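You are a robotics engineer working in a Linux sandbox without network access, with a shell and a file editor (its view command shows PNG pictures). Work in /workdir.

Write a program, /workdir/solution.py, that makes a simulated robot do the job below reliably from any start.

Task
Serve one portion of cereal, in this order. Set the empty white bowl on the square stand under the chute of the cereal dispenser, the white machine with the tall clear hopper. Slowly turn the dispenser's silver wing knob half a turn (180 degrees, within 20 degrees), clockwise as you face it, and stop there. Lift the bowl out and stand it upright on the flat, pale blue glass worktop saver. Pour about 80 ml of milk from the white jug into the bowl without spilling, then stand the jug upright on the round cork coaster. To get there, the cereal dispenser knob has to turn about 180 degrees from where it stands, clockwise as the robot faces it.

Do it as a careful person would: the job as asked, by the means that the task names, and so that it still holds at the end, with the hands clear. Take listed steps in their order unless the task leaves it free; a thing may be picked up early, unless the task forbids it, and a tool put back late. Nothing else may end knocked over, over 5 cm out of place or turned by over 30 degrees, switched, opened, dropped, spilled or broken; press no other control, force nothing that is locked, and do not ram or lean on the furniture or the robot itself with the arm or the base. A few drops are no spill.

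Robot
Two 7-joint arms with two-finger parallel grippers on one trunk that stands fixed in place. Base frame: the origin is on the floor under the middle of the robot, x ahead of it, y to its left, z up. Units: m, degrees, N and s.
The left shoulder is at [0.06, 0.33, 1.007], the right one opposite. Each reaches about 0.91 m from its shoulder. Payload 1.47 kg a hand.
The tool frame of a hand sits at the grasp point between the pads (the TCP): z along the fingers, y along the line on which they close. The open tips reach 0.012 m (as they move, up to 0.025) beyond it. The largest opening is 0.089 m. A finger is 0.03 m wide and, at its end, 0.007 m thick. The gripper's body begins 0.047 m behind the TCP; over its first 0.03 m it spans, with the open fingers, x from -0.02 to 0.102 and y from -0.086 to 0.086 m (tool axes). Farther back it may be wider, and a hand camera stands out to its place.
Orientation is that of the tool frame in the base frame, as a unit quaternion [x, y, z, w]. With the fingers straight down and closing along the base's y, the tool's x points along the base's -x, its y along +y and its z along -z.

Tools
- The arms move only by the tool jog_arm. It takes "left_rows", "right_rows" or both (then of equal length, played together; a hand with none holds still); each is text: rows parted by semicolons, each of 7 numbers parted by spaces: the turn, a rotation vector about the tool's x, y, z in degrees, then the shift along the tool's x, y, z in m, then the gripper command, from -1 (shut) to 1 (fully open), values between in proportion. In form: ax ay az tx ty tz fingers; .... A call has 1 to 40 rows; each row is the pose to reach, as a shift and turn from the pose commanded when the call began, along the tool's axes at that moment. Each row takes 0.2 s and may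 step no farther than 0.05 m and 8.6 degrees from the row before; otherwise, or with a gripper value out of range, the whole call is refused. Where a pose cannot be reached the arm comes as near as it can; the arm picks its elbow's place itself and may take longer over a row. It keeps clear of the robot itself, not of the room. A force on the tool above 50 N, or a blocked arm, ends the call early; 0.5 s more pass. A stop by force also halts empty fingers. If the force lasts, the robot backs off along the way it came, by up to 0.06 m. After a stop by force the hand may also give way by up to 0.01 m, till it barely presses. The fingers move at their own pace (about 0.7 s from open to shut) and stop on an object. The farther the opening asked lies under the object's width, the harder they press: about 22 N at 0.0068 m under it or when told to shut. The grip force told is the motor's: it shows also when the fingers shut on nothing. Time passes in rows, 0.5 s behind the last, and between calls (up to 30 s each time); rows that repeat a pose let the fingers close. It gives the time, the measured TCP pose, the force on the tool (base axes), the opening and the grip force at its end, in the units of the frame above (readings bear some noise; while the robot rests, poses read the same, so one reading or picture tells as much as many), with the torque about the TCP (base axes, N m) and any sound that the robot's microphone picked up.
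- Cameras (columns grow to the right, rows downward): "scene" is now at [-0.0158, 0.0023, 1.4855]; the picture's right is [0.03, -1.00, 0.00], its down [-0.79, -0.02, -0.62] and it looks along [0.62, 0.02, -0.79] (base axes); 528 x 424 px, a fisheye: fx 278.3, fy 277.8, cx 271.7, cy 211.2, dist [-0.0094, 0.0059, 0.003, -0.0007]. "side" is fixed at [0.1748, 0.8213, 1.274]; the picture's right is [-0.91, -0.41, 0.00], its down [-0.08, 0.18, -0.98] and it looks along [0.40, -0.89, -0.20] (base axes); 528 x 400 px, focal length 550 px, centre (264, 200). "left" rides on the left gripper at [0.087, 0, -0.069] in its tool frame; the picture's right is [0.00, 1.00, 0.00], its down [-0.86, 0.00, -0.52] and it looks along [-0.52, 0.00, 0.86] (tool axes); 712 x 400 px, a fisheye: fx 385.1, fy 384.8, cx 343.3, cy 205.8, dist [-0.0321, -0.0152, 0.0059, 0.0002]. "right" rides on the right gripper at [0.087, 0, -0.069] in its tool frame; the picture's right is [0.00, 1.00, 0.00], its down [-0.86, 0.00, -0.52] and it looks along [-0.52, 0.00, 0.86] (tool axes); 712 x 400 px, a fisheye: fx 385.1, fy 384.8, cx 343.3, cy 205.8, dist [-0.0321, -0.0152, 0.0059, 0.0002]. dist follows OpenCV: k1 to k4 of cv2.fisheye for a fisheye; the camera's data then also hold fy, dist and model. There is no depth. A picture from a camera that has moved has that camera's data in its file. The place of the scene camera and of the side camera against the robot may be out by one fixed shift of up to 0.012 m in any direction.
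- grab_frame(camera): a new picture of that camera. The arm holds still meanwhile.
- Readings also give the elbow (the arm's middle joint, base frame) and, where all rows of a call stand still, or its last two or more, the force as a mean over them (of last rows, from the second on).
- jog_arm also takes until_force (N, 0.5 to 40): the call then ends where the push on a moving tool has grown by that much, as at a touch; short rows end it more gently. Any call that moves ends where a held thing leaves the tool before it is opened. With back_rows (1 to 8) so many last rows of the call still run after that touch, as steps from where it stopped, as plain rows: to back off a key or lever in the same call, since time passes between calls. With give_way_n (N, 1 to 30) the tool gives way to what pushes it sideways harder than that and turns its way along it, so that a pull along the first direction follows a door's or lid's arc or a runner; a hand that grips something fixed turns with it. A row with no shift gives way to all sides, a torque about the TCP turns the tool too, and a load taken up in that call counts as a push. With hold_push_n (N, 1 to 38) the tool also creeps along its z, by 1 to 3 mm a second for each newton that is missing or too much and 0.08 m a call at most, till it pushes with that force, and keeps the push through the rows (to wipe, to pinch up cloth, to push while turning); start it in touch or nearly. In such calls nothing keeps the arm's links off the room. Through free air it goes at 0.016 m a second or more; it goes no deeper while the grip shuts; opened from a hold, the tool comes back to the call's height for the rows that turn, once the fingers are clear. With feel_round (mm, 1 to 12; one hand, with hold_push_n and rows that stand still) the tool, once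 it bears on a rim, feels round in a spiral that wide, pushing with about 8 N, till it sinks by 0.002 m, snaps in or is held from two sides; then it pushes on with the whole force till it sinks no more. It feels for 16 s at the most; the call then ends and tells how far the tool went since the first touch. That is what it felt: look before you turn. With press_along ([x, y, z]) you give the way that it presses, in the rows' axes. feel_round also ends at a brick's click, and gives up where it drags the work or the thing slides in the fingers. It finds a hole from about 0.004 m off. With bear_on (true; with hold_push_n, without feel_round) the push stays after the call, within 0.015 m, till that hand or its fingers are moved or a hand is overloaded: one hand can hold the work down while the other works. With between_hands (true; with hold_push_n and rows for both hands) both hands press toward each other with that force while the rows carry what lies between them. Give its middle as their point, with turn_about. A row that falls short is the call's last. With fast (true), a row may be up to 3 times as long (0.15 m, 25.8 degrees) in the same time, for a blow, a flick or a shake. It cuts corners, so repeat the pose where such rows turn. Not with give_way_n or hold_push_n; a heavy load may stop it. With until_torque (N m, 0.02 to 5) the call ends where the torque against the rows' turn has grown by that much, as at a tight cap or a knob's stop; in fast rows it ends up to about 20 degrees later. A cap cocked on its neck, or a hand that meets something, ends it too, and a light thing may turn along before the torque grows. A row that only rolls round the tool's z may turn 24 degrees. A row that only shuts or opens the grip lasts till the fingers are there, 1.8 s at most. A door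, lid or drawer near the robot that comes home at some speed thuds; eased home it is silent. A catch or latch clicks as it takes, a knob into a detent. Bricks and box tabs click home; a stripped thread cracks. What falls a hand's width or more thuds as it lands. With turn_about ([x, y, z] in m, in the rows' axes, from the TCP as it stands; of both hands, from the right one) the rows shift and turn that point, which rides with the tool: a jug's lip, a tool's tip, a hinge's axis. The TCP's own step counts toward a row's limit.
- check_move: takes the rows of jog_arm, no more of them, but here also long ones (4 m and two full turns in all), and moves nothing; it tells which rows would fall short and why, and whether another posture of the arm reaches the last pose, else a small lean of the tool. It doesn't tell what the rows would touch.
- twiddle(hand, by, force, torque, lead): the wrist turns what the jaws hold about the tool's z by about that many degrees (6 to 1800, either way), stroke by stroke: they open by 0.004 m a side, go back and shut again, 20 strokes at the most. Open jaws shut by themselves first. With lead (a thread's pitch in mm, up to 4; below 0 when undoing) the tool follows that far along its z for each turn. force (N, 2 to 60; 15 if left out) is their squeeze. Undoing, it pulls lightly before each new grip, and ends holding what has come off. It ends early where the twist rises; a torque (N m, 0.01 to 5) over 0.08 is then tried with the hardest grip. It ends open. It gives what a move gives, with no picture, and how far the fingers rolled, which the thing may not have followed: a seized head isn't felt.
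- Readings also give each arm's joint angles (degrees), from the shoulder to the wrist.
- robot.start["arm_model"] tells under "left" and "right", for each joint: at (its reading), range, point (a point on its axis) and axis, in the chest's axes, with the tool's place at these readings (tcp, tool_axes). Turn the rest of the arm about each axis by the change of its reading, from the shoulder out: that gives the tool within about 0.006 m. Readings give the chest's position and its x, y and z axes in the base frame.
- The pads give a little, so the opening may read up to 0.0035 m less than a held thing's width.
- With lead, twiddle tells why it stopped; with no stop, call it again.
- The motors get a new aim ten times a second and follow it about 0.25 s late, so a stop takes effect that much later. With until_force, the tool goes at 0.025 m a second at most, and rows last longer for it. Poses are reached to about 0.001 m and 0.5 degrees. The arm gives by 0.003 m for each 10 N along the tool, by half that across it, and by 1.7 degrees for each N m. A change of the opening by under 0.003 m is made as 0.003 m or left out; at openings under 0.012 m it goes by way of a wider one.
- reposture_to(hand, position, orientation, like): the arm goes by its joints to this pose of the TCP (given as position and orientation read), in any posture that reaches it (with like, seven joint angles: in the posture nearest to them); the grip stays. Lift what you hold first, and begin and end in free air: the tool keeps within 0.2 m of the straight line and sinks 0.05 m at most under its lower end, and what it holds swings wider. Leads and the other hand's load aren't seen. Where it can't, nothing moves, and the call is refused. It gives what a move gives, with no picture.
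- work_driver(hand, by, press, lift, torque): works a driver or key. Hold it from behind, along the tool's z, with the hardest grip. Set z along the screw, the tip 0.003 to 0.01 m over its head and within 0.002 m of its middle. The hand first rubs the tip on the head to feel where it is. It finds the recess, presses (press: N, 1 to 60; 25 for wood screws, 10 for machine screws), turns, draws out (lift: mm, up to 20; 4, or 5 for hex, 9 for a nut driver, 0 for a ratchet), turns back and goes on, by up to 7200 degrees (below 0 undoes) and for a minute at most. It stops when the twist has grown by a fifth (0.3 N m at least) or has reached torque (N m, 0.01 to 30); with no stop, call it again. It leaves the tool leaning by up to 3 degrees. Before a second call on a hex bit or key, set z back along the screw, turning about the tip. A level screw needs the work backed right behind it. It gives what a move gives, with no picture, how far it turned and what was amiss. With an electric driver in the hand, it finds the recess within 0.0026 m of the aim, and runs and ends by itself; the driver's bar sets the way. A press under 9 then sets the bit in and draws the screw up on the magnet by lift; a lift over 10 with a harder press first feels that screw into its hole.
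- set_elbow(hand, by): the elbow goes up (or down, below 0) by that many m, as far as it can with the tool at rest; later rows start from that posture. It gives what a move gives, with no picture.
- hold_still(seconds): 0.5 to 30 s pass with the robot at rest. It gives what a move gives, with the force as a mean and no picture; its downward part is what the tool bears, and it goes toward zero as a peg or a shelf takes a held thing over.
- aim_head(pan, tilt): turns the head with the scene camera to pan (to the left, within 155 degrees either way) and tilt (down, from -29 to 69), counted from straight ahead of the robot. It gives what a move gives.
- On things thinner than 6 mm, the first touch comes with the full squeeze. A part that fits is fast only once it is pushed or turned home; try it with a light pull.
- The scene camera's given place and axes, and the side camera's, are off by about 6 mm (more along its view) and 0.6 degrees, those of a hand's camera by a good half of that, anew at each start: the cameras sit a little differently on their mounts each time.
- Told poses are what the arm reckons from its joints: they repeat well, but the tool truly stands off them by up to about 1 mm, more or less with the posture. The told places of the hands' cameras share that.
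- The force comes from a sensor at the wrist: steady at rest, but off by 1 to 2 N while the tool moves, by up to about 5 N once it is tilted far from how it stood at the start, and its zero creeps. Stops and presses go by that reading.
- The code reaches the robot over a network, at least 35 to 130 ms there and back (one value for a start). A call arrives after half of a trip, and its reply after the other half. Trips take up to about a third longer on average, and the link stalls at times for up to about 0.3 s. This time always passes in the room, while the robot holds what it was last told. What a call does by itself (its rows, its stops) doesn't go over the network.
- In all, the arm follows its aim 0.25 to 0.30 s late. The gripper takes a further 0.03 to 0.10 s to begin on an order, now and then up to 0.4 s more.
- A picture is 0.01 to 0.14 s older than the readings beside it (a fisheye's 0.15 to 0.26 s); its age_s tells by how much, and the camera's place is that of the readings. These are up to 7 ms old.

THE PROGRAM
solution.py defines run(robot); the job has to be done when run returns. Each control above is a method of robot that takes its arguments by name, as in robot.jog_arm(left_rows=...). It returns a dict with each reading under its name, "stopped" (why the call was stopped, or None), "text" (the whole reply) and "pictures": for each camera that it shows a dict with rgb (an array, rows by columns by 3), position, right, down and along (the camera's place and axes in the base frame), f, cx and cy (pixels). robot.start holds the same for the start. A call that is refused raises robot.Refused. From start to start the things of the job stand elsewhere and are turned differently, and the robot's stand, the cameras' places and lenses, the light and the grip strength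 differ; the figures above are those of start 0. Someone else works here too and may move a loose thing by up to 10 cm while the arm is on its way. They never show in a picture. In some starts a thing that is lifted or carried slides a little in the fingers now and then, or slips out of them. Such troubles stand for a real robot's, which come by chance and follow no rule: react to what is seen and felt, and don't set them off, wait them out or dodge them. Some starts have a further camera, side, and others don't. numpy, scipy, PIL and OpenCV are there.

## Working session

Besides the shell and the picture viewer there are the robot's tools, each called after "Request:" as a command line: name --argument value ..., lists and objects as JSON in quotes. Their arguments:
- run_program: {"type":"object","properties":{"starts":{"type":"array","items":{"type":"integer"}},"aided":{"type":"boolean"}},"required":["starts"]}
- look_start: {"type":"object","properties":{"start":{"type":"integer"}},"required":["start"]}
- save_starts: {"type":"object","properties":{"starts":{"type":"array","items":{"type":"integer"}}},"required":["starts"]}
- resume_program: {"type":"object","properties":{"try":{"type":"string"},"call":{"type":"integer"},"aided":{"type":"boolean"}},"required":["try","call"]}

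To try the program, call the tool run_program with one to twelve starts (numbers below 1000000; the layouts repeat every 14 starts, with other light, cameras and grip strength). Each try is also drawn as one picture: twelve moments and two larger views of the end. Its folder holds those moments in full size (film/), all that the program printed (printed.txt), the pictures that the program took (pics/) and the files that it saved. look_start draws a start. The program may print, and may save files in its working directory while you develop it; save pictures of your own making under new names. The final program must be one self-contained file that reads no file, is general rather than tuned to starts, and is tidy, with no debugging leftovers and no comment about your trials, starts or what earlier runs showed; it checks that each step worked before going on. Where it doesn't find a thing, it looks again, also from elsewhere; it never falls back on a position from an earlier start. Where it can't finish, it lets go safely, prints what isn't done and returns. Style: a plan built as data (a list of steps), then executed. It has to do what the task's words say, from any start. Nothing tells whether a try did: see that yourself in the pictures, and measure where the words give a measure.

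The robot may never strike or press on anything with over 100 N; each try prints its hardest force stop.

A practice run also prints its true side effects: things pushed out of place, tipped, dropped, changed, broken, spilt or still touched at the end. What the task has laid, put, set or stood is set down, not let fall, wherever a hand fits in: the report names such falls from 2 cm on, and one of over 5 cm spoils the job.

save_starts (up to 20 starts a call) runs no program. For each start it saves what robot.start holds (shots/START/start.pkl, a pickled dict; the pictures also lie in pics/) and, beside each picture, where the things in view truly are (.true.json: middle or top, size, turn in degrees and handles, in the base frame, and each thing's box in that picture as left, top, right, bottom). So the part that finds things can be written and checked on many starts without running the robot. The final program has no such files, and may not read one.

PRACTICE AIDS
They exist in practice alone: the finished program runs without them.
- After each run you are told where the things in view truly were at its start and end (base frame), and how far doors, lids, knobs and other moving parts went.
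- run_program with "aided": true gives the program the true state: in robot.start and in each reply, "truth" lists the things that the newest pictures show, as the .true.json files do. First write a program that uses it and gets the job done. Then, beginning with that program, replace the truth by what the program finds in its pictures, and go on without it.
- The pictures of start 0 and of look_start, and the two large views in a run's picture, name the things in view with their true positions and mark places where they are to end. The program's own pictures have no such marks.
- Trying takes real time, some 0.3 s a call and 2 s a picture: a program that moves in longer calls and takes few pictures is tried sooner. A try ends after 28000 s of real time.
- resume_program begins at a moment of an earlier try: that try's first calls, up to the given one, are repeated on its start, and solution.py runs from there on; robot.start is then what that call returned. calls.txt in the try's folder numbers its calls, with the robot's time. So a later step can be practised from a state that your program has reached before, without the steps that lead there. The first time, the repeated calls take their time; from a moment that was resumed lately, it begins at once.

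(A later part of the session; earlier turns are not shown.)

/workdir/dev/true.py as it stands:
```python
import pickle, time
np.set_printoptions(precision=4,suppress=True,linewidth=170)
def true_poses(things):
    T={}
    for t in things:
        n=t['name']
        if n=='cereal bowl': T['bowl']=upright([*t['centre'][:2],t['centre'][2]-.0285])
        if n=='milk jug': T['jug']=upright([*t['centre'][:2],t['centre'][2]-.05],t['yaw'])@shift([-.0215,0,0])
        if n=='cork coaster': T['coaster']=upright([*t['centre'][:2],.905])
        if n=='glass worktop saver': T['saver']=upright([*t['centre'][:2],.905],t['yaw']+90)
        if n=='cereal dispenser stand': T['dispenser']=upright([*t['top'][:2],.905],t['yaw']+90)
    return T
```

```bash
cd /workdir; ls; wc -l src/*.py; cat dev/build.sh; cat src/f_steps.py
```

```text
__pycache__
dev
pics
runs
shots
solution.py
src
start0
  200 src/a_geometry.py
  306 src/b_vision.py
  260 src/c_arms.py
  152 src/d_kitchen.py
  192 src/e_routes.py
  443 src/f_steps.py
 1553 total
#!/bin/bash
cd /workdir; if [ "$1" = final ]; then cat src/*.py > solution.py; else cat src/*.py dev/true.py dev/log.py $@ > solution.py; fi; python3 -m py_compile solution.py; wc -l solution.py


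# ---------------------------------------------------------------- handling things

FELT = 1.4                       # N: about half the weight of the bowl or the jug


def rest_pose(arm):
    return shift((0.36, 0.55 * arm.sign, 1.2)) @ pointing(0, 45)


def retire(kitchen, arm):
    """Bring an empty hand to its rest beside the work place, by way of free air."""
    room = kitchen.obstacles(arm)
    for _ in range(8):
        if np.linalg.norm(place_of(arm.pose) - place_of(rest_pose(arm))) < 0.01:
            return
        posture = arm.linkage.solve(rest_pose(arm)[None], REST_POSTURE[None], 15)[0]
        if swing_gaps(arm, room, posture)[0] > 0.025:
            arm.swing(posture[0], rest_pose(arm))
            return
        directions = unit(np.array([Z - 0.5 * X, -X + 0.5 * Z, -arm.pose[:3, 2], Z + arm.sign * Y, Z]))
        steps = np.array([[shift(way * length) @ arm.pose for length in (0, 0.015, 0.03, 0.06)] for way in directions])
        merits = np.minimum(room.sweep(steps[:, 1:], hand_points(arm.asked_opening)), 0.05).sum(axis=1)
        reached = arm.linkage.follow(steps, np.tile(arm.posture, (len(steps), 1)), Obstacles([]))
        arm.move([steps[np.argmax(merits - 0.001 * np.minimum(reached, 500)), -1]], speed=0.1)
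    raise Trouble(f"the {arm.side} arm found no way back to its rest")


def find(kitchen, names, cameras):
    """See where these things stand; look from elsewhere, and then afresh, for those that are missing."""
    missing = kitchen.glance(names, cameras)
    for arm in kitchen.arms.values():
        for y, heading in ((0.3, -20), (0.12, 0)):
            if missing and not arm.load:
                pose = shift((0.42, y * arm.sign, 1.22)) @ pointing(heading * arm.sign, 32)
                arm.move([pose])
                missing = kitchen.glance(missing, [arm.side])
                arm.move([rest_pose(arm)])
    for name in missing:
        kitchen.things.pop(name, None)
    missing = kitchen.glance(missing, cameras)
    if missing:
        raise Trouble("cannot find the " + " and the ".join(missing))


def survey(kitchen):
    find(kitchen, [name for name in THINGS if name not in kitchen.loads()], ["scene", *kitchen.arms])


def has_moved(name, before, now, distance=0.015):
    return apart(before, now) > distance or YAW_SLACK[name] and abs(wrapped(yaw_of(now) - yaw_of(before))) > 8


def close_in(kitchen, arm, name, way):
    """From high over the grip to the grip itself, looking on the way. Gives False if things have moved."""
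    planned = dict(kitchen.things)
    for stop in (1, 2):
        if name in kitchen.glance([name, "dispenser"], [arm.side]):
            raise Trouble(f"the {name} is no longer where it was")
        if any(has_moved(other, planned[other], kitchen.things[other]) for other in (name, "dispenser")):
            arm.move([way_in(way.path[0] @ way.grip.tool, way.grip.back)[0]], speed=0.1)
            return False
        thing = kitchen.things[name]
        if name == "bowl":
            thing = kitchen.things[name] = thing @ spin(Z, yaw_of(way.path[0]) - yaw_of(thing))
        target = way_in(thing @ way.grip.tool, way.grip.back)[stop]
        if stop == 1:
            arm.move([target], speed=0.1)
        else:
            arm.move([target @ shift(-(way.grip.back - 0.005) * Z), target], speed=0.025, until_force=6)
    return True


def check_hold(kitchen, arm):
    """Make sure that the load still hangs well in the fingers, and see how it sits there. Gives the view."""
    name, view = arm.load, kitchen.view(arm.side)
    if not arm.holds():
        raise Trouble(f"the {name} slipped out of the fingers")
    sighting = kitchen.sight_load(arm, view)
    if sighting.seen > 0.2:
        if sighting.support < 0.5:
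            raise Trouble(f"cannot see how the {name} sits in the fingers")
        arm.grip = arm.grip._replace(tool=inverse(sighting.pose) @ arm.pose)
        kitchen.things[name] = sighting.pose
    first, now = arm.first_grip.tool, arm.grip.tool
    if np.linalg.norm(place_of(now) - place_of(first)) > 0.012 or np.linalg.norm(turn_between(first, now)) > 14:
        raise Trouble(f"the {name} has slid in the fingers")
    headroom = moved(arm.load_pose, SHAPES[name][0])[:, 2].min() - kitchen.floor(place_of(arm.load_pose))
    if arm.borne < FELT and (headroom < 0.005 or sighting.seen < 0.2):
        raise Trouble(f"the {name} rests on something")
    return view


def bring(kitchen, arm, poses):
    """Carry the load through these poses, feeling for a slip or a touch and looking after each leg. Gives the last view."""
    for pose in poses:
        while True:
            start = arm.pose
            try:
                arm.steer([pose], speed=0.025, rate=20, until_force=FELT + 0.4)
                break
            except Stopped:
                check_hold(kitchen, arm)
                if apart(start, arm.pose) < 0.015 and np.linalg.norm(turn_between(start, arm.pose)) < 10:
                    raise Trouble(f"the {arm.load} meets something") from None
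        view = check_hold(kitchen, arm)
    return view


def take(kitchen, arm, name, grips, goals, errands=lambda kitchen: None):
    """Pick a thing up with a grip that suits the whole way to its goal."""
    for _ in range(4):
        way = choose_way(kitchen, arm, name, grips, goals(kitchen), errands(kitchen))
        arm.fingers(way.grip.opening)
        arm.swing(way.posture, way_in(way.path[0] @ way.grip.tool, way.grip.back)[0])
        if close_in(kitchen, arm, name, way):
            break
    else:
        raise Trouble(f"the {name} does not stay in one place")
    arm.load, arm.grip, arm.first_grip, arm.unladen = name, way.grip, way.grip, arm.reading("wrist_force")[2]
    arm.fingers(0)
    if not arm.holds():
        raise Trouble(f"the fingers missed the {name}")
    arm.steer([lifted(kitchen.things[name])], speed=0.04, rate=10)


def lower(arm, place):
    """Lower the load upright until it is felt to stand. Gives whether it was."""
    return arm.jog(between([arm.pose, shift(-0.012 * Z) @ place @ arm.grip.tool], 0.003, 2), until_force=FELT + 0.7)


def let_go(kitchen, arm):
    kitchen.things[arm.load], kitchen.doubt[arm.load] = kitchen.standing(arm.load_pose), 0.01
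    arm.fingers(arm.grip.opening)
    arm.load = None
    high, near, _ = way_in(arm.pose, arm.grip.back)
    arm.move([near], speed=0.05)
    arm.move([high], speed=0.1)


def put(kitchen, arm, support, goals):
    """Carry the load to one of the goals on the support, watching both on the way, and set it down."""
    name, view = arm.load, check_hold(kitchen, arm)
    for _ in range(4):
        kitchen.spot(support, view)
        kitchen.glance([other for other in THINGS if other != name], ["scene"])
        way, planned = choose_way(kitchen, arm, name, None, goals(kitchen)), kitchen.things[support]
        view = bring(kitchen, arm, way.path[2:-2])
        if not kitchen.spot(support, view):
            kitchen.glance([support], ["scene"])
        if not has_moved(support, planned, kitchen.things[support]):
            break
    else:
        raise Trouble(f"the {support} does not stay in one place")
    over, goal = kitchen.things[support] @ inverse(planned) @ way.path[-2:]
    bring(kitchen, arm, [over])
    if not lower(arm, goal):
        raise Trouble(f"felt nothing under the {name}")
    if arm.holds() and arm.load_pose[2, 3] > goal[2, 3] + 0.007:
        check_hold(kitchen, arm)
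        raise Trouble(f"the {name} did not come down on its place")
    let_go(kitchen, arm)


def free_hand(kitchen, arm):
    """After a mishap: stand the load where it is, if it is still held, and draw the hand back."""
    if arm.holds():
        place = kitchen.standing(arm.load_pose)
        if tilt_of(arm.load_pose) > 5:
            arm.jog(between([arm.pose, shift(0.005 * Z) @ place @ arm.grip.tool], 0.003, 2), until_force=6)
        lower(arm, place)
    if arm.load:
        let_go(kitchen, arm)
    elif arm.asked_opening == 0 or kitchen.obstacles(arm).sweep(arm.pose, hand_points(arm.asked_opening)) < 0.015:
        arm.fingers(arm.asked_opening or KNOB_OPENING)
        arm.move([arm.pose @ shift(-0.06 * Z)], speed=0.05)
    retire(kitchen, arm)


# ---------------------------------------------------------------- the steps

KNOB_OPENING, WING_WIDTH = 0.036, 0.012
POURING_LAG = 2.5                # degrees past the geometric tilt at which the milk stops running


def true_up_hands(kitchen):
    """Rest the arms, and see on the open fingers how each hand's camera sits."""
    for arm in kitchen.arms.values():
        retire(kitchen, arm)
        arm.fingers(OPEN)
        for lean in (0, 10, 20):
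            if arm.side not in kitchen.mount_errors:
                arm.move([rest_pose(arm) @ spin(Y, -lean)])
                error = mount_error(kitchen.view(arm.side), FINGERS, arm.pose, (0.0025, 0.0025, 0.004, 0.25, 0.25, 0.25))
                if error is not None:
                    kitchen.mount_errors[arm.side] = error


def true_up_head(kitchen):
    """See how the scene camera sits, on the saver, whose place a hand's camera tells more exactly."""
    kitchen.call("aim_head", **HEAD)
    kitchen.things.clear()
    kitchen.glance(["saver"], ["scene"])
    find(kitchen, ["saver"], ["right", "left"])
    saver, scene = kitchen.things["saver"], kitchen.view_of("saver", kitchen.view("scene"))
    told = scene.camera
    scene.camera = saver @ inverse(kitchen.seek("saver", scene, [saver], 0.06).pose) @ told
    error = mount_error(scene, LOOKS["saver"], saver, (0.006, 0.006, 0.009, 0.5, 0.5, 0.5))
    if error is None:
        raise Trouble("the scene camera does not show the saver")
    kitchen.mount_errors["scene"] = inverse(told) @ scene.camera @ error


def carry(kitchen, side, name, support, goals):
    arm = kitchen.arms[side]
    if arm.load != name:
        take(kitchen, arm, name, CARRYING_GRIPS[name], goals)
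    put(kitchen, arm, support, goals)
    retire(kitchen, arm)


def knob_route(dispenser, wing, turn):
    """Tool poses high before, near to and on the wing, through the turn, and back."""
    on = dispenser @ shift(KNOB - 0.009 * X) @ pointing(0, 0)
    high = shift(0.045 * Z) @ on @ shift(-0.13 * Z) @ spin(Y, -12)
    turning = [on @ spin(Z, wing + share * turn) for share in (0, 0.25, 0.5, 0.75, 1)]
    return [high, turning[0] @ shift(-0.06 * Z), *turning, turning[-1] @ shift(-0.08 * Z)]


def turn_knob(kitchen, side, degrees):
    arm = kitchen.arms[side]
    route = knob_route(kitchen.things["dispenser"], 0, degrees - kitchen.turned)
    if kitchen.obstacles(arm, leaving_out="dispenser").sweep(np.array(route), hand_points(KNOB_OPENING)).min() < 0.005:
        raise NoWay("there is no room to turn the knob")
    costs, postures = postures_for(kitchen, arm, np.array([route]))
    if not np.isfinite(costs[0]):
        raise NoWay(f"the {side} arm cannot turn the knob")
    arm.fingers(KNOB_OPENING)
    arm.swing(postures[0], route[0])
    wings = []
    for stop in (1, 2):
        view = kitchen.view(side)
        for name in ("dispenser", "bowl"):
            kitchen.spot(name, view)
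        wings.append(wing_angle(view, kitchen.things["dispenser"]))
        if wings[-1] is None or abs(wrapped(2 * (wings[-1] - wings[0]))) > 16:
            raise Trouble("cannot make out how the knob stands")
        if not bowl_on_stand(kitchen):
            raise Trouble("the bowl is not under the chute")
        route = knob_route(kitchen.things["dispenser"], wings[-1], degrees - kitchen.turned)
        if stop == 1:
            arm.move([route[1] @ spin(Z, -wings[-1])], speed=0.1)
    arm.move([route[1]])
    arm.move([route[2]], speed=0.025, until_force=6)
    arm.fingers(0)
    while kitchen.turned < degrees - 3:
        if abs(arm.opening - WING_WIDTH) > 0.004:
            raise Trouble("the fingers do not hold the knob's wing")
        before, stroke = arm.pose, min(90, degrees - kitchen.turned)
        stopped = arm.jog(between([before, before @ spin(Z, stroke)], 1, 3), until_torque=1.0)
        kitchen.turned += turn_between(before, arm.pose)[2]
        if stopped:
            raise Trouble("the knob sticks")
    arm.call("hold_still", seconds=1)
    arm.fingers(KNOB_OPENING)
    arm.move([arm.pose @ shift(-0.08 * Z)], speed=0.06)
    retire(kitchen, arm)


def measure_milk(kitchen, arm):
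    """ml in the upright jug, from two pictures that agree."""
    levels = []
    for _ in range(5):
        arm.call("hold_still", seconds=0.5)
        view = check_hold(kitchen, arm)
        level = milk_level(kitchen.view_of("jug", view), kitchen.things["jug"])
        if level is not None:
            if levels and abs(level - levels[-1]) < 0.0012:
                return milk_below(0, (level + levels[-1]) / 2 * Z)
            levels.append(level)
    raise Trouble("cannot see how much milk is in the jug")


def tilt_that_leaves(volume):
    tilts = np.arange(80, 19, -2.0)
    return float(np.interp(volume, [milk_below(tilt, LIP - 0.0035 * Y) for tilt in tilts], tilts))


def tip_jug(kitchen, arm, heading, first_drop, last_drop):
    """Tilt the jug over the bowl, slowly while the milk runs, and right it again. Gives the tilt it reached."""
    bowl = kitchen.things["bowl"]
    arc = [tilt for tilt in POURING_ARC[1:, 0] if tilt < first_drop - 10] + [first_drop - 6]
    try:
        arm.steer([pouring(bowl, heading, tilt) for tilt in arc], speed=0.08, rate=18)
        kitchen.spot("bowl", check_hold(kitchen, arm))
        if has_moved("bowl", bowl, kitchen.things["bowl"]):
            raise Trouble("the bowl has moved")
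        arm.steer([pouring(bowl, heading, tilt) for tilt in np.linspace(arc[-1], last_drop - 4, 4)], speed=0.04, rate=5)
        check_hold(kitchen, arm)
        arm.steer([pouring(bowl, heading, last_drop)], speed=0.04, rate=5)
        arm.call("hold_still", seconds=1.5)
        check_hold(kitchen, arm)
        return tilt_of(arm.load_pose)
    finally:
        if arm.holds():
            arc = [tilt for tilt in POURING_ARC[::-1, 0] if tilt < tilt_of(arm.load_pose) + 0.01]
            arm.steer([pouring(bowl, heading, tilt) for tilt in arc], speed=0.08, rate=18)


def pour(kitchen, side, volume):
    arm = kitchen.arms[side]
    if arm.load != "jug":
        try:
            take(kitchen, arm, "jug", POURING_GRIPS, coaster_places, pouring_errands)
        except NoWay:
            retire(kitchen, arm)
            carry(kitchen, side, "jug", "saver", parking_places)
            return
    kitchen.spot("bowl", check_hold(kitchen, arm))
    heading = choose_way(kitchen, arm, "jug", None, coaster_places(kitchen), pouring_errands(kitchen)).errand
    bring(kitchen, arm, [pouring(kitchen.things["bowl"], heading, 0)])
    kitchen.milk.append(measure_milk(kitchen, arm))
    lag = POURING_LAG
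    for _ in range(3):
        if milk_poured(kitchen) > volume - 7:
            return
        if kitchen.glance(["bowl"], [side, "scene"]) or not bowl_on_saver(kitchen):
            raise Trouble("the bowl is not on the saver")
        first, last = (tilt_that_leaves(left) + lag for left in (kitchen.milk[-1], kitchen.milk[0] - volume + 1))
        reached = tip_jug(kitchen, arm, heading, first, last)
        kitchen.milk.append(measure_milk(kitchen, arm))
        lag = np.clip(reached - tilt_that_leaves(kitchen.milk[-1]), 0, 7)


# ---------------------------------------------------------------- what has to hold after them

def hands_trued(kitchen):
    return all(side in kitchen.mount_errors for side in kitchen.arms)


def head_trued(kitchen):
    return "scene" in kitchen.mount_errors


def stands_on(kitchen, name, support, half_sizes):
    """Whether a thing stands free and upright within this far of its support's middle."""
    if name in kitchen.loads():
        return False
    own = inverse(kitchen.things[support]) @ kitchen.things[name]
    return tilt_of(own) < 6 and np.all(np.abs(own[:2, 3]) < half_sizes)


def knob_is_clear(kitchen):
    return apart(kitchen.things["jug"], kitchen.things["dispenser"] @ shift(-0.15 * X)) > 0.3


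def jug_is_handy(kitchen):
    return knob_is_clear(kitchen) and -28 < yaw_of(kitchen.things["jug"]) < 18


def bowl_on_stand(kitchen):
    return stands_on(kitchen, "bowl", "dispenser", (0.018, 0.016))


def cereal_served(kitchen):
    return abs(kitchen.turned - TURN) < 10


def bowl_on_saver(kitchen):
    return stands_on(kitchen, "bowl", "saver", (0.06, 0.1))


def milk_poured(kitchen):
    return kitchen.milk[0] - kitchen.milk[-1] if kitchen.milk else 0.0


def milk_served(kitchen):
    return milk_poured(kitchen) > MILK - 10


def jug_on_coaster(kitchen):
    return stands_on(kitchen, "jug", "coaster", (0.014, 0.014))


# ---------------------------------------------------------------- the plan

TURN, MILK = 180, 80

# needs: results of earlier steps that have to hold still when this one begins.
Step = namedtuple("Step", "title action arguments result needs")

PLAN = [
    Step("true up the hand cameras", true_up_hands, (), hands_trued, ()),
    Step("true up the scene camera", true_up_head, (), head_trued, ()),
    Step("move the jug out of the way of the knob", carry, ("right", "jug", "saver", parking_places), jug_is_handy, ()),
    Step("set the bowl on the stand", carry, ("left", "bowl", "dispenser", stand_places), bowl_on_stand, ()),
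    Step("turn the knob half a turn", turn_knob, ("left", TURN), cereal_served, (bowl_on_stand,)),
    Step("stand the bowl on the saver", carry, ("right", "bowl", "saver", saver_places), bowl_on_saver, ()),
    Step("pour the milk", pour, ("right", MILK), milk_served, (bowl_on_saver,)),
    Step("stand the jug on the coaster", carry, ("right", "jug", "coaster", coaster_places), jug_on_coaster, (bowl_on_saver,)),
]
TRIES = 7


def clear_hands(kitchen):
    for arm in kitchen.arms.values():
        try:
            free_hand(kitchen, arm)
        except Trouble as trouble:
            print(f"clearing the {arm.side} hand: {trouble}")


def carry_out(kitchen, step):
    """Work at a step until its result holds. Gives whether it does."""
    for attempt in range(TRIES + 1):
        try:
            if head_trued(kitchen) and not kitchen.loads():
                survey(kitchen)
            if step.result(kitchen):
                return True
            if attempt == TRIES:
                break
            for earlier in PLAN:
                if earlier.result in step.needs and not earlier.result(kitchen):
                    clear_hands(kitchen)
                    if not carry_out(kitchen, earlier):
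                        return False
            step.action(kitchen, *step.arguments)
        except Trouble as trouble:
            print(f"{step.title}: {trouble}")
            clear_hands(kitchen)
    return False


def run(robot):
    kitchen = Kitchen(robot)
    for number, step in enumerate(PLAN):
        if not carry_out(kitchen, step):
            clear_hands(kitchen)
            print("not done:", "; ".join(step.title for step in PLAN[number:]))
            return
    print(f"done: knob turned by {kitchen.turned:.0f} degrees, {milk_poured(kitchen):.0f} ml of milk poured")
```

```bash
cd /workdir; cat src/a_geometry.py src/c_arms.py
```

```text
"""Serve a portion of cereal: bowl under the dispenser, half a turn of its knob,
bowl onto the worktop saver, 80 ml of milk from the jug, jug onto the coaster.

Poses are 4 x 4 matrices in the base frame; lengths are in m and angles in degrees.
"""
import copy
import functools
import itertools
from collections import namedtuple

import cv2
import numpy as np
from scipy.ndimage import gaussian_filter1d, map_coordinates
from scipy.spatial import ConvexHull
from scipy.spatial.transform import Rotation

X, Y, Z = np.eye(3)


class Trouble(Exception):
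    """A step did not work out."""


class Stopped(Trouble):
    """A move ended early, as at a touch."""


class NoWay(Trouble):
    """An arm cannot do this from where the things stand."""


# ---------------------------------------------------------------- geometry

def unit(v):
    return v / (np.linalg.norm(v, axis=-1, keepdims=True) + 1e-12)


def shift(offset):
    pose = np.eye(4)
    pose[:3, 3] = offset
    return pose


def spin(axis, degrees):
    pose = np.eye(4)
    pose[:3, :3] = Rotation.from_rotvec(axis * degrees, degrees=True).as_matrix()
    return pose


def upright(position, yaw=0.0):
    return shift(position) @ spin(Z, yaw)


def place_of(pose):
    return pose[:3, 3].copy()


def yaw_of(pose):
    return float(np.degrees(np.arctan2(pose[1, 0] - pose[0, 1], pose[0, 0] + pose[1, 1])))


def tilt_of(pose):
    return float(np.degrees(np.arccos(np.clip(pose[2, 2], -1, 1))))


def bearing(vector):
    return float(np.degrees(np.arctan2(vector[1], vector[0])))


def wrapped(degrees):
    return (degrees + 180) % 360 - 180


def inverse(pose):
    return np.linalg.inv(pose)


def moved(pose, points):
    return points @ pose[:3, :3].T + pose[:3, 3]


def apart(a, b):
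    """Level distance between two poses."""
    return float(np.linalg.norm(a[:2, 3] - b[:2, 3]))


def turn_between(a, b):
    """Rotation vector in degrees, about a's axes, that takes a to b."""
    return Rotation.from_matrix(a[:3, :3].T @ b[:3, :3]).as_rotvec(degrees=True)


def nudged(pose, change, frame):
    """The pose shifted by change[:3] along the frame's axes and turned by change[3:] about them."""
    return frame @ shift(change[:3]) @ spin(np.asarray(change[3:]), 1) @ inverse(frame) @ pose


def between(waypoints, step, angle):
    """Poses along the waypoints (without the first), at most step and angle apart."""
    poses = []
    for a, b in zip(waypoints, waypoints[1:]):
        way, turn = place_of(b) - place_of(a), turn_between(a, b)
        count = int(max(1, np.ceil(np.linalg.norm(way) / step), np.ceil(np.linalg.norm(turn) / angle)))
        poses += [shift(way * i / count) @ a @ spin(turn, i / count) for i in range(1, count + 1)]
    return poses


def pointing(heading, pitch):
    """Tool pose with the fingers along a heading, pitched down, and the camera on top."""
    return spin(Z, heading) @ spin(Y, 90 + pitch) @ spin(Z, 180)


# ---------------------------------------------------------------- shapes
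# A shape is a list of convex parts, each given by points. A thing's origin is the
# middle of its foot.

def block(xs, ys, zs):
    return np.array(list(itertools.product(xs, ys, zs)), float)


def lathe(profile, at=(0.0, 0.0), count=64):
    """Points of a round part with this (radius, height) profile."""
    a = np.linspace(0, 2 * np.pi, count, endpoint=False)
    return np.vstack([np.column_stack([at[0] + r * np.cos(a), at[1] + r * np.sin(a), np.full(count, z)])
                      for r, z in profile])


BALL = unit(np.vstack([lathe([(np.cos(a), np.sin(a)) for a in np.radians([-60, -30, 0, 30, 60])], count=12),
                       Z, -Z]))


def rod(a, b, radius):
    return np.vstack([BALL * radius + a, BALL * radius + b])


WORKTOP = 0.905

BOWL_RADIUS, BOWL_HEIGHT, BOWL_FOOT = 0.075, 0.057, 0.034
BOWL_LEAN = 27                      # of its wall at the rim
BOWL = [lathe([(BOWL_FOOT, 0.0), (0.0578, 0.024), (BOWL_RADIUS, 0.055), (0.074, BOWL_HEIGHT - 0.0005)])]

# The jug's handle lies along its x and its spout along its y.
JUG_RADIUS, JUG_HEIGHT, JUG_FOOT = 0.0382, 0.1008, 0.0322
JUG_FLOOR, JUG_INSIDE = 0.004, (0.0292, 0.06)      # inner radius at the foot, and its growth with height
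LIP = np.array([0.0, 0.0455, JUG_HEIGHT])
HANDLE_PATH = [(0.036, 0, 0.086), (0.066, 0, 0.086), (0.0717, 0, 0.078),
               (0.0717, 0, 0.033), (0.066, 0, 0.0264), (0.034, 0, 0.0264)]
JUG = [lathe([(JUG_FOOT - 0.002, 0.0), (JUG_FOOT, 0.003), (JUG_RADIUS, 0.0998), (0.0372, JUG_HEIGHT)]),
       np.vstack([lathe([(0.008, 0.0998), (0.007, JUG_HEIGHT)], at=(0, 0.038), count=24),
                  block((-0.0215, 0.0215), (0.0315,), (JUG_HEIGHT,)), [[0, 0.036, 0.07]]]),
       *(rod(a, b, 0.006) for a, b in zip(HANDLE_PATH, HANDLE_PATH[1:]))]

# The dispenser's origin lies under its chute; its knob faces along -x.
STAND_TOP = 0.011
KNOB = np.array([-0.059, 0.0, 0.159])          # middle of the wing's front edge
STAND = block((-0.0847, 0.114), (-0.0845, 0.0845), (0.0025, 0.0095))
COLUMN = block((0.085, 0.115), (-0.029, 0.029), (STAND_TOP, 0.24))
HOUSING = block((-0.033, 0.085), (-0.034, 0.034), (0.13, 0.19))
WING = block((KNOB[0], -0.033), (-0.0055, 0.0055), (KNOB[2] - 0.025, KNOB[2] + 0.025))
HOPPER = lathe([(0.025, 0.19), (0.063, 0.245), (0.063, 0.39)], at=(0.01, 0), count=24)

SAVER_TOP, COASTER_TOP, COASTER_RADIUS = 0.0045, 0.006, 0.0468
SAVER = [block((-0.14, 0.14), (-0.2, 0.2), (0.002, SAVER_TOP))]
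COASTER = [lathe([(COASTER_RADIUS, 0.0), (COASTER_RADIUS, COASTER_TOP)])]

SHAPES = {"bowl": BOWL, "jug": JUG, "saver": SAVER, "coaster": COASTER,
          "dispenser": [STAND, COLUMN, HOUSING, WING, HOPPER]}
UPRIGHTS = {"bowl": BOWL, "jug": JUG, "dispenser": [COLUMN, HOUSING, WING, HOPPER]}
TOPS = {"dispenser": STAND_TOP, "saver": SAVER_TOP, "coaster": COASTER_TOP}

OPEN = 0.089


def both_sides(parts):
    return parts + [part * (1, -1, 1) for part in parts]


def finger_parts(opening):
    """Pad, bracket and links of both fingers at this opening, in the tool frame."""
    half, openings = opening / 2, (0, 0.016, 0.036, 0.07, OPEN)
    tip, out, back = (np.interp(opening, openings, values) for values in (
        (0.0245, 0.025, 0.024, 0.0185, 0.012), (0.052, 0.06, 0.068, 0.081, 0.086), (0.038, 0.0395, 0.043, 0.056, 0.067)))
    knuckle = block((-0.007, 0.007), (out,), (-back, -back - 0.008))
    return both_sides([block((-0.0155, 0.0155), (half, half + 0.007), (tip - 0.04, tip)),
                       block((-0.008, 0.008), (half + 0.007, half + 0.014), (tip - 0.05, tip - 0.009)),
                       block((-0.015, 0.015), (half + 0.002, half + 0.017), (tip - 0.041, tip - 0.07)),
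                       np.vstack([block((-0.008, 0.008), (half + 0.017,), (tip - 0.044, tip - 0.062)), knuckle]),
                       np.vstack([block((-0.007, 0.007), (0.045,), (-back - 0.01, -back - 0.03)), knuckle])])


# The open fingers' ends, as their own camera sees them, and the links that hide their roots.
FINGER_ENDS = both_sides([block((-0.0137, 0.0137), (0.0441, 0.045), (-0.03, 0.0103)),
                          block((-0.0158, 0.0158), (0.045, 0.0515), (-0.03, 0.0098)),
                          block((-0.0078, 0.0078), (0.0515, 0.0584), (-0.03, 0.0007))])
FINGER_LINKS = both_sides([block((-0.02, 0.02), (0.04, 0.075), (-0.06, -0.023))])

PALM = np.vstack([block((-0.017, 0.017), (-0.046, 0.046), (-0.047,)), block((0.028,), (-0.03, 0.03), (-0.047,)),
                  block((-0.019, 0.019), (-0.052, 0.052), (-0.058,)), block((-0.024, 0.034), (-0.032, 0.032), (-0.056,)),
                  block((-0.03, 0.03), (-0.046, 0.046), (-0.15,)), block((-0.038, 0.038), (-0.025, 0.025), (-0.15,))])
PALM_BOX = block((-0.059, -0.03), (-0.018, 0.018), (-0.122, -0.084))
HAND_CAMERA = np.vstack([block((0.075, 0.111), (-0.013, 0.013), (-0.1, -0.068)), block((0.035,), (-0.01, 0.01), (-0.125,))])


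# ---------------------------------------------------------------- room and reach

def edge_points(part, spacing=0.014):
    """Corners of a convex part and points along its edges."""
    hull = ConvexHull(part)
    points = [part[hull.vertices]]
    for face, neighbours in enumerate(hull.neighbors):
        for corner, other in enumerate(neighbours):
            if face < other and hull.equations[face, :3] @ hull.equations[other, :3] < 0.9:
                a, b = part[np.delete(hull.simplices[face], corner)]
                points.append(np.linspace(a, b, int(np.linalg.norm(b - a) / spacing) + 2)[1:-1])
    return np.vstack(points)


@functools.lru_cache
def hand_points(opening):
    parts = [PALM, PALM_BOX, HAND_CAMERA, lathe([(0.046, -0.16), (0.05, -0.29)], count=8)]
    return np.vstack([edge_points(part) for part in parts] + [edge_points(part, 1) for part in finger_parts(opening)])


BULK = {"bowl": [lathe([(BOWL_FOOT + 0.01, 0), (0.066, 0.033), (0.077, BOWL_HEIGHT)], count=16)],
        "jug": [np.vstack([lathe([(0.034, 0), (0.039, JUG_HEIGHT)], count=12), LIP]),
                block((0.03, 0.081), (-0.006, 0.006), (0.018, 0.092))],
        "dispenser": [COLUMN, HOUSING, HOPPER, lathe([(0.033, -0.008), (0.033, 0.026)], count=8)[:, ::-1] + KNOB]}
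SUPPORTS = {"dispenser": [STAND], "saver": SAVER, "coaster": [lathe([(0.048, 0), (0.048, COASTER_TOP)], count=8)]}
# Keep-out zones for the wall and the rest of the kitchen's things, behind and beyond the work place.
KEEP_OUT = {"dispenser": [block((0.28, 1), (-2, 2), (0, 1)), block((0.135, 0.3), (-0.09, 0.09), (0, 0.2))],
            "saver": [block((0.17, 0.3), (-0.3, 0.3), (0, 0.2)), block((-0.07, 0.3), (-0.7, -0.31), (0, 0.26))]}
COUNTER = block((0.38, 1.2), (-2, 2), (0, WORKTOP))


class Obstacles:
    """Convex parts in the base frame; tells how far points keep from them."""

    def __init__(self, parts):
        self.parts = [(np.unique(ConvexHull(part).equations.round(6), axis=0).astype(np.float32),
                       part.min(axis=0) - 0.12, part.max(axis=0) + 0.12) for part in parts]

    def gap(self, points):
        flat = points.reshape(-1, 3).astype(np.float32)
        gaps = np.full(len(flat), 0.12, np.float32)
        for planes, low, high in self.parts:
            near = np.flatnonzero(np.all((flat > low) & (flat < high), axis=1))
            depth = (planes[:, :3] @ flat[near].T + planes[:, 3:]).max(axis=0, initial=-1)
            gaps[near] = np.minimum(gaps[near], depth)
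        return gaps.reshape(points.shape[:-1])

    def sweep(self, poses, points):
        """The least gap of these points at each of the poses."""
        placed = points.astype(np.float32) @ poses[..., :3, :3].swapaxes(-1, -2).astype(np.float32)
        return self.gap(placed + poses[..., None, :3, 3].astype(np.float32)).min(axis=-1)


def subdivided(routes, count):
    """Routes (route, waypoint, 4, 4) with each leg cut into count steps."""
    a, b = routes[:, :-1], routes[:, 1:]
    share = np.arange(1, count + 1)[:, None] / count
    turns = Rotation.from_matrix((a[..., :3, :3].swapaxes(-1, -2) @ b[..., :3, :3]).reshape(-1, 3, 3)).as_rotvec()
    steps = Rotation.from_rotvec((turns[:, None] * share).reshape(-1, 3)).as_matrix()
    poses = np.repeat(a[:, :, None], count, axis=2)
    poses[..., :3, :3] = poses[..., :3, :3] @ steps.reshape(*poses.shape[:3], 3, 3)
    poses[..., :3, 3] += (b - a)[:, :, None, :3, 3] * share
    return np.concatenate([routes[:, :1], poses.reshape(len(routes), -1, 4, 4)], axis=1)


class Linkage:
    """An arm's kinematics, for many postures at once."""

    LINK_RADIUS = 0.07

    def __init__(self, model, chest):
        self.zero = np.array(model["at"], float)
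        self.low, self.high = np.array(model["range"], float).T
        self.points = moved(chest, np.array(model["point"], float))
        self.axes = unit(np.array(model["axis"], float) @ chest[:3, :3].T)
        tool = shift(model["tcp"])
        tool[:3, :3] = Rotation.from_matrix(np.array(model["tool_axes"]).T).as_matrix()
        self.tool = chest @ tool

    def forward(self, postures):
        """Tool poses, joint points and joint axes."""
        link = np.tile(np.eye(4), (len(postures), 1, 1))
        points, axes = [], []
        for point, axis, angles in zip(self.points, self.axes, np.radians(postures - self.zero).T):
            points.append(link[:, :3, :3] @ point + link[:, :3, 3])
            axes.append(link[:, :3, :3] @ axis)
            cross = np.cross(np.eye(3), axis)
            turn = np.zeros_like(link)
            turn[:, :3, :3] = np.sin(angles)[:, None, None] * cross + (1 - np.cos(angles))[:, None, None] * cross @ cross
            turn[:, :3, 3] = -turn[:, :3, :3] @ point
            link = link + link @ turn
        return link @ self.tool, np.stack(points, axis=1), np.stack(axes, axis=1)

    def solve(self, targets, postures, rounds, tidy=0.0):
        """Postures near the given ones that reach the targets, and by how much they miss.

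        tidy draws the elbow up while the tool stays.
        """
        for done in range(rounds + 1):
            tools, points, axes = self.forward(postures)
            twist = np.cross(tools[:, :3, :3], targets[:, :3, :3], axis=1).sum(axis=2) / 2
            angle = np.arctan2(np.linalg.norm(twist, axis=1), ((tools * targets)[:, :3, :3].sum(axis=(1, 2)) - 1) / 2)
            miss = np.hstack([(targets - tools)[:, :3, 3], 0.3 * unit(twist) * angle[:, None]])
            if done == rounds:
                return postures, np.linalg.norm(miss, axis=1)
            slopes = np.concatenate([np.cross(axes, tools[:, None, :3, 3] - points), 0.3 * axes], axis=2)
            wish = np.zeros_like(postures)
            if tidy and done < rounds - 3:
                wish[:, :3] = tidy * np.cross(axes[:, :3], points[:, 3:4] - points[:, :3])[..., 2]
                miss -= np.einsum("njk,nj->nk", slopes, wish)
            gram = slopes.swapaxes(1, 2) @ slopes + 1e-4 * np.eye(6)
            step = np.degrees(wish + (slopes @ np.linalg.solve(gram, miss[..., None]))[..., 0])
            step /= np.maximum(1, np.abs(step).max(axis=1, keepdims=True) / 25)
            postures = np.clip(postures + step, self.low, self.high)

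    def seeds(self, target):
        """Elbow-up postures towards the target, with the wrist wound in different ways."""
        ahead = self.axes[0, 2] * bearing(place_of(target) - self.points[0])
        return np.array([(ahead, 10, 0, 110, forearm, 50, roll)
                         for forearm in (-100, 0, 100) for roll in (-120, 0, 120)], float)

    def margin(self, postures):
        """Degrees to the nearest joint limit or to the stretched elbow; a straight wrist counts as near one."""
        ends = np.minimum(postures - self.low, self.high - postures).min(axis=-1)
        return np.minimum.reduce([ends, postures[..., 3] - 22, np.abs(postures[..., 5]) + 12])

    def bones(self, postures):
        """Points along the middle of upper arm and forearm."""
        tools, points, _ = self.forward(postures)
        wrist = tools[:, :3, 3] - 0.247 * tools[:, :3, 2]
        chain = np.stack([points[:, 1], points[:, 3], points[:, 4], wrist], axis=1)
        return np.concatenate([np.linspace(chain[:, i], chain[:, i + 1], n, axis=1)
                               for i, n in enumerate((4, 7, 2))], axis=1)

    def follow(self, paths, postures, obstacles):
        """Run along paths (path, pose, 4, 4) from the postures; gives each one's cost, or infinity."""
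        margin, gap = self.margin(postures), np.full(len(paths), np.inf)
        lurch, travel = np.zeros(len(paths)), np.zeros(len(paths))
        for before, targets in zip(paths.swapaxes(0, 1), paths.swapaxes(0, 1)[1:]):
            following, miss = self.solve(targets, postures, 4, tidy=0.1)
            change = np.abs(following - postures).max(axis=1)
            stride = np.linalg.norm((targets - before)[:, :3] * (40, 40, 40, 250), axis=(1, 2))
            lurch, travel = np.maximum(lurch, change / (stride + 3)), travel + change
            margin = np.minimum(margin, np.where(miss < 0.003, self.margin(following), -1))
            gap = np.minimum(gap, obstacles.gap(self.bones(following)).min(axis=1) - self.LINK_RADIUS)
            postures = following
        cost = 0.5 * np.maximum(30 - margin, 0) + 3 * lurch + 0.01 * travel + 400 * np.maximum(0.03 - gap, 0)
        return np.where((margin > 4) & (gap > 0.005), cost, np.inf)


# ---------------------------------------------------------------- moving

class Arm:
    """One arm with its gripper and its camera."""

    def __init__(self, robot, readings, side):
        self.robot, self.readings, self.side = robot, readings, side
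        self.sign = 1 if side == "left" else -1
        chest = shift(readings["chest position"])
        chest[:3, :3] = np.array(readings["chest axes"]).T
        self.linkage = Linkage(readings["arm_model"][side], chest)
        self.asked_opening = OPEN
        self.load = None                 # name of the thing in the fingers
        self.grip = None                 # how they hold it
        self.first_grip = None           # how they took it
        self.unladen = 0.0               # the wrist's upward force just before that

    def reading(self, name):
        return self.readings[f"{self.side}_{name}"]

    @property
    def pose(self):
        pose = shift(self.reading("position"))
        pose[:3, :3] = Rotation.from_quat(self.reading("orientation")).as_matrix()
        return pose

    @property
    def posture(self):
        return np.array(self.reading("joint angles"), float)

    @property
    def opening(self):
        return self.reading("grip_width")

    @property
    def borne(self):
        """The weight that the fingers carry."""
        return self.unladen - self.reading("wrist_force")[2]

    @property
    def load_pose(self):
        return self.pose @ inverse(self.grip.tool)

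    def holds(self):
        return self.load and -0.5 * self.grip.width < self.opening - self.grip.width < 0.008

    def call(self, control, **arguments):
        try:
            reply = getattr(self.robot, control)(**arguments)
        except self.robot.Refused as refusal:
            raise Trouble(f"{control} was refused: {refusal}") from None
        self.readings.update(reply)
        return reply

    def rows(self, poses):
        start, fingers = self.pose, np.clip(2 * self.asked_opening / OPEN - 1, -1, 1)
        rows = [(*turn_between(start, pose), *place_of(inverse(start) @ pose), fingers) for pose in poses]
        return {f"{self.side}_rows": "; ".join(" ".join(f"{value:.5f}" for value in row) for row in rows)}

    def jog(self, poses, **options):
        """Play these poses, 0.2 s each. Gives why the arm stopped early, or None."""
        while poses:
            start = self.pose
            batch = list(itertools.takewhile(lambda pose: np.linalg.norm(turn_between(start, pose)) < 170, poses[:40]))
            stopped = self.call("jog_arm", **self.rows(batch), **options)["stopped"]
            if stopped:
                return stopped
            poses = poses[len(batch):]
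        return None

    def move(self, waypoints, speed=0.15, rate=35, **options):
        """Go along straight legs through the waypoints, starting and stopping gently."""
        fine = [self.pose] + between([self.pose, *waypoints], speed * 0.05, rate * 0.05)
        marks = [0, 1, 3, 6, *range(10, len(fine) - 7, 4), *(len(fine) - 1 - k for k in (6, 3, 1, 0))]
        stopped = self.jog([fine[i] for i in sorted(set(marks)) if 0 < i < len(fine)], **options)
        if stopped:
            raise Stopped(f"the {self.side} arm {stopped}")
        if (np.linalg.norm(place_of(self.pose) - place_of(fine[-1])) > 0.007
                or np.linalg.norm(turn_between(self.pose, fine[-1])) > 3):
            raise Trouble(f"the {self.side} arm fell short of its goal")

    def steer(self, poses, **pace):
        """Move the load through these poses."""
        self.move([pose @ self.grip.tool for pose in poses], **pace)

    def fingers(self, opening):
        self.asked_opening = opening
        self.jog([self.pose])

    def swing(self, posture, pose):
        """Go to the posture by the joints, in hops short enough to keep near that line."""
        hops = int(np.ceil(np.abs(posture - self.posture).max() / 80 + 1e-6))
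        vias = np.linspace(self.posture, posture, hops + 1)[1:]
        for via, tool in zip(vias, [*self.linkage.forward(vias)[0][:-1], pose]):
            reply = self.call("reposture_to", hand=self.side, position=place_of(tool).tolist(), like=via.tolist(),
                              orientation=Rotation.from_matrix(tool[:3, :3]).as_quat().tolist())
            if reply["stopped"]:
                raise Stopped(f"the {self.side} arm {reply['stopped']}")

    def finger_parts(self):
        return [moved(self.pose, part) for part in finger_parts(self.opening)]

    def parts(self):
        """Convex parts of the arm and its hand, in the base frame."""
        bones = self.linkage.bones(self.posture[None])[0]
        hand = [PALM, PALM_BOX, HAND_CAMERA, rod((0, 0, -0.17), (0, 0, -0.25), 0.055)]
        return ([moved(self.pose, part) for part in hand] + self.finger_parts()
                + [rod(a, b, 0.075) for a, b in zip(bones[::3], bones[3::3])])
```

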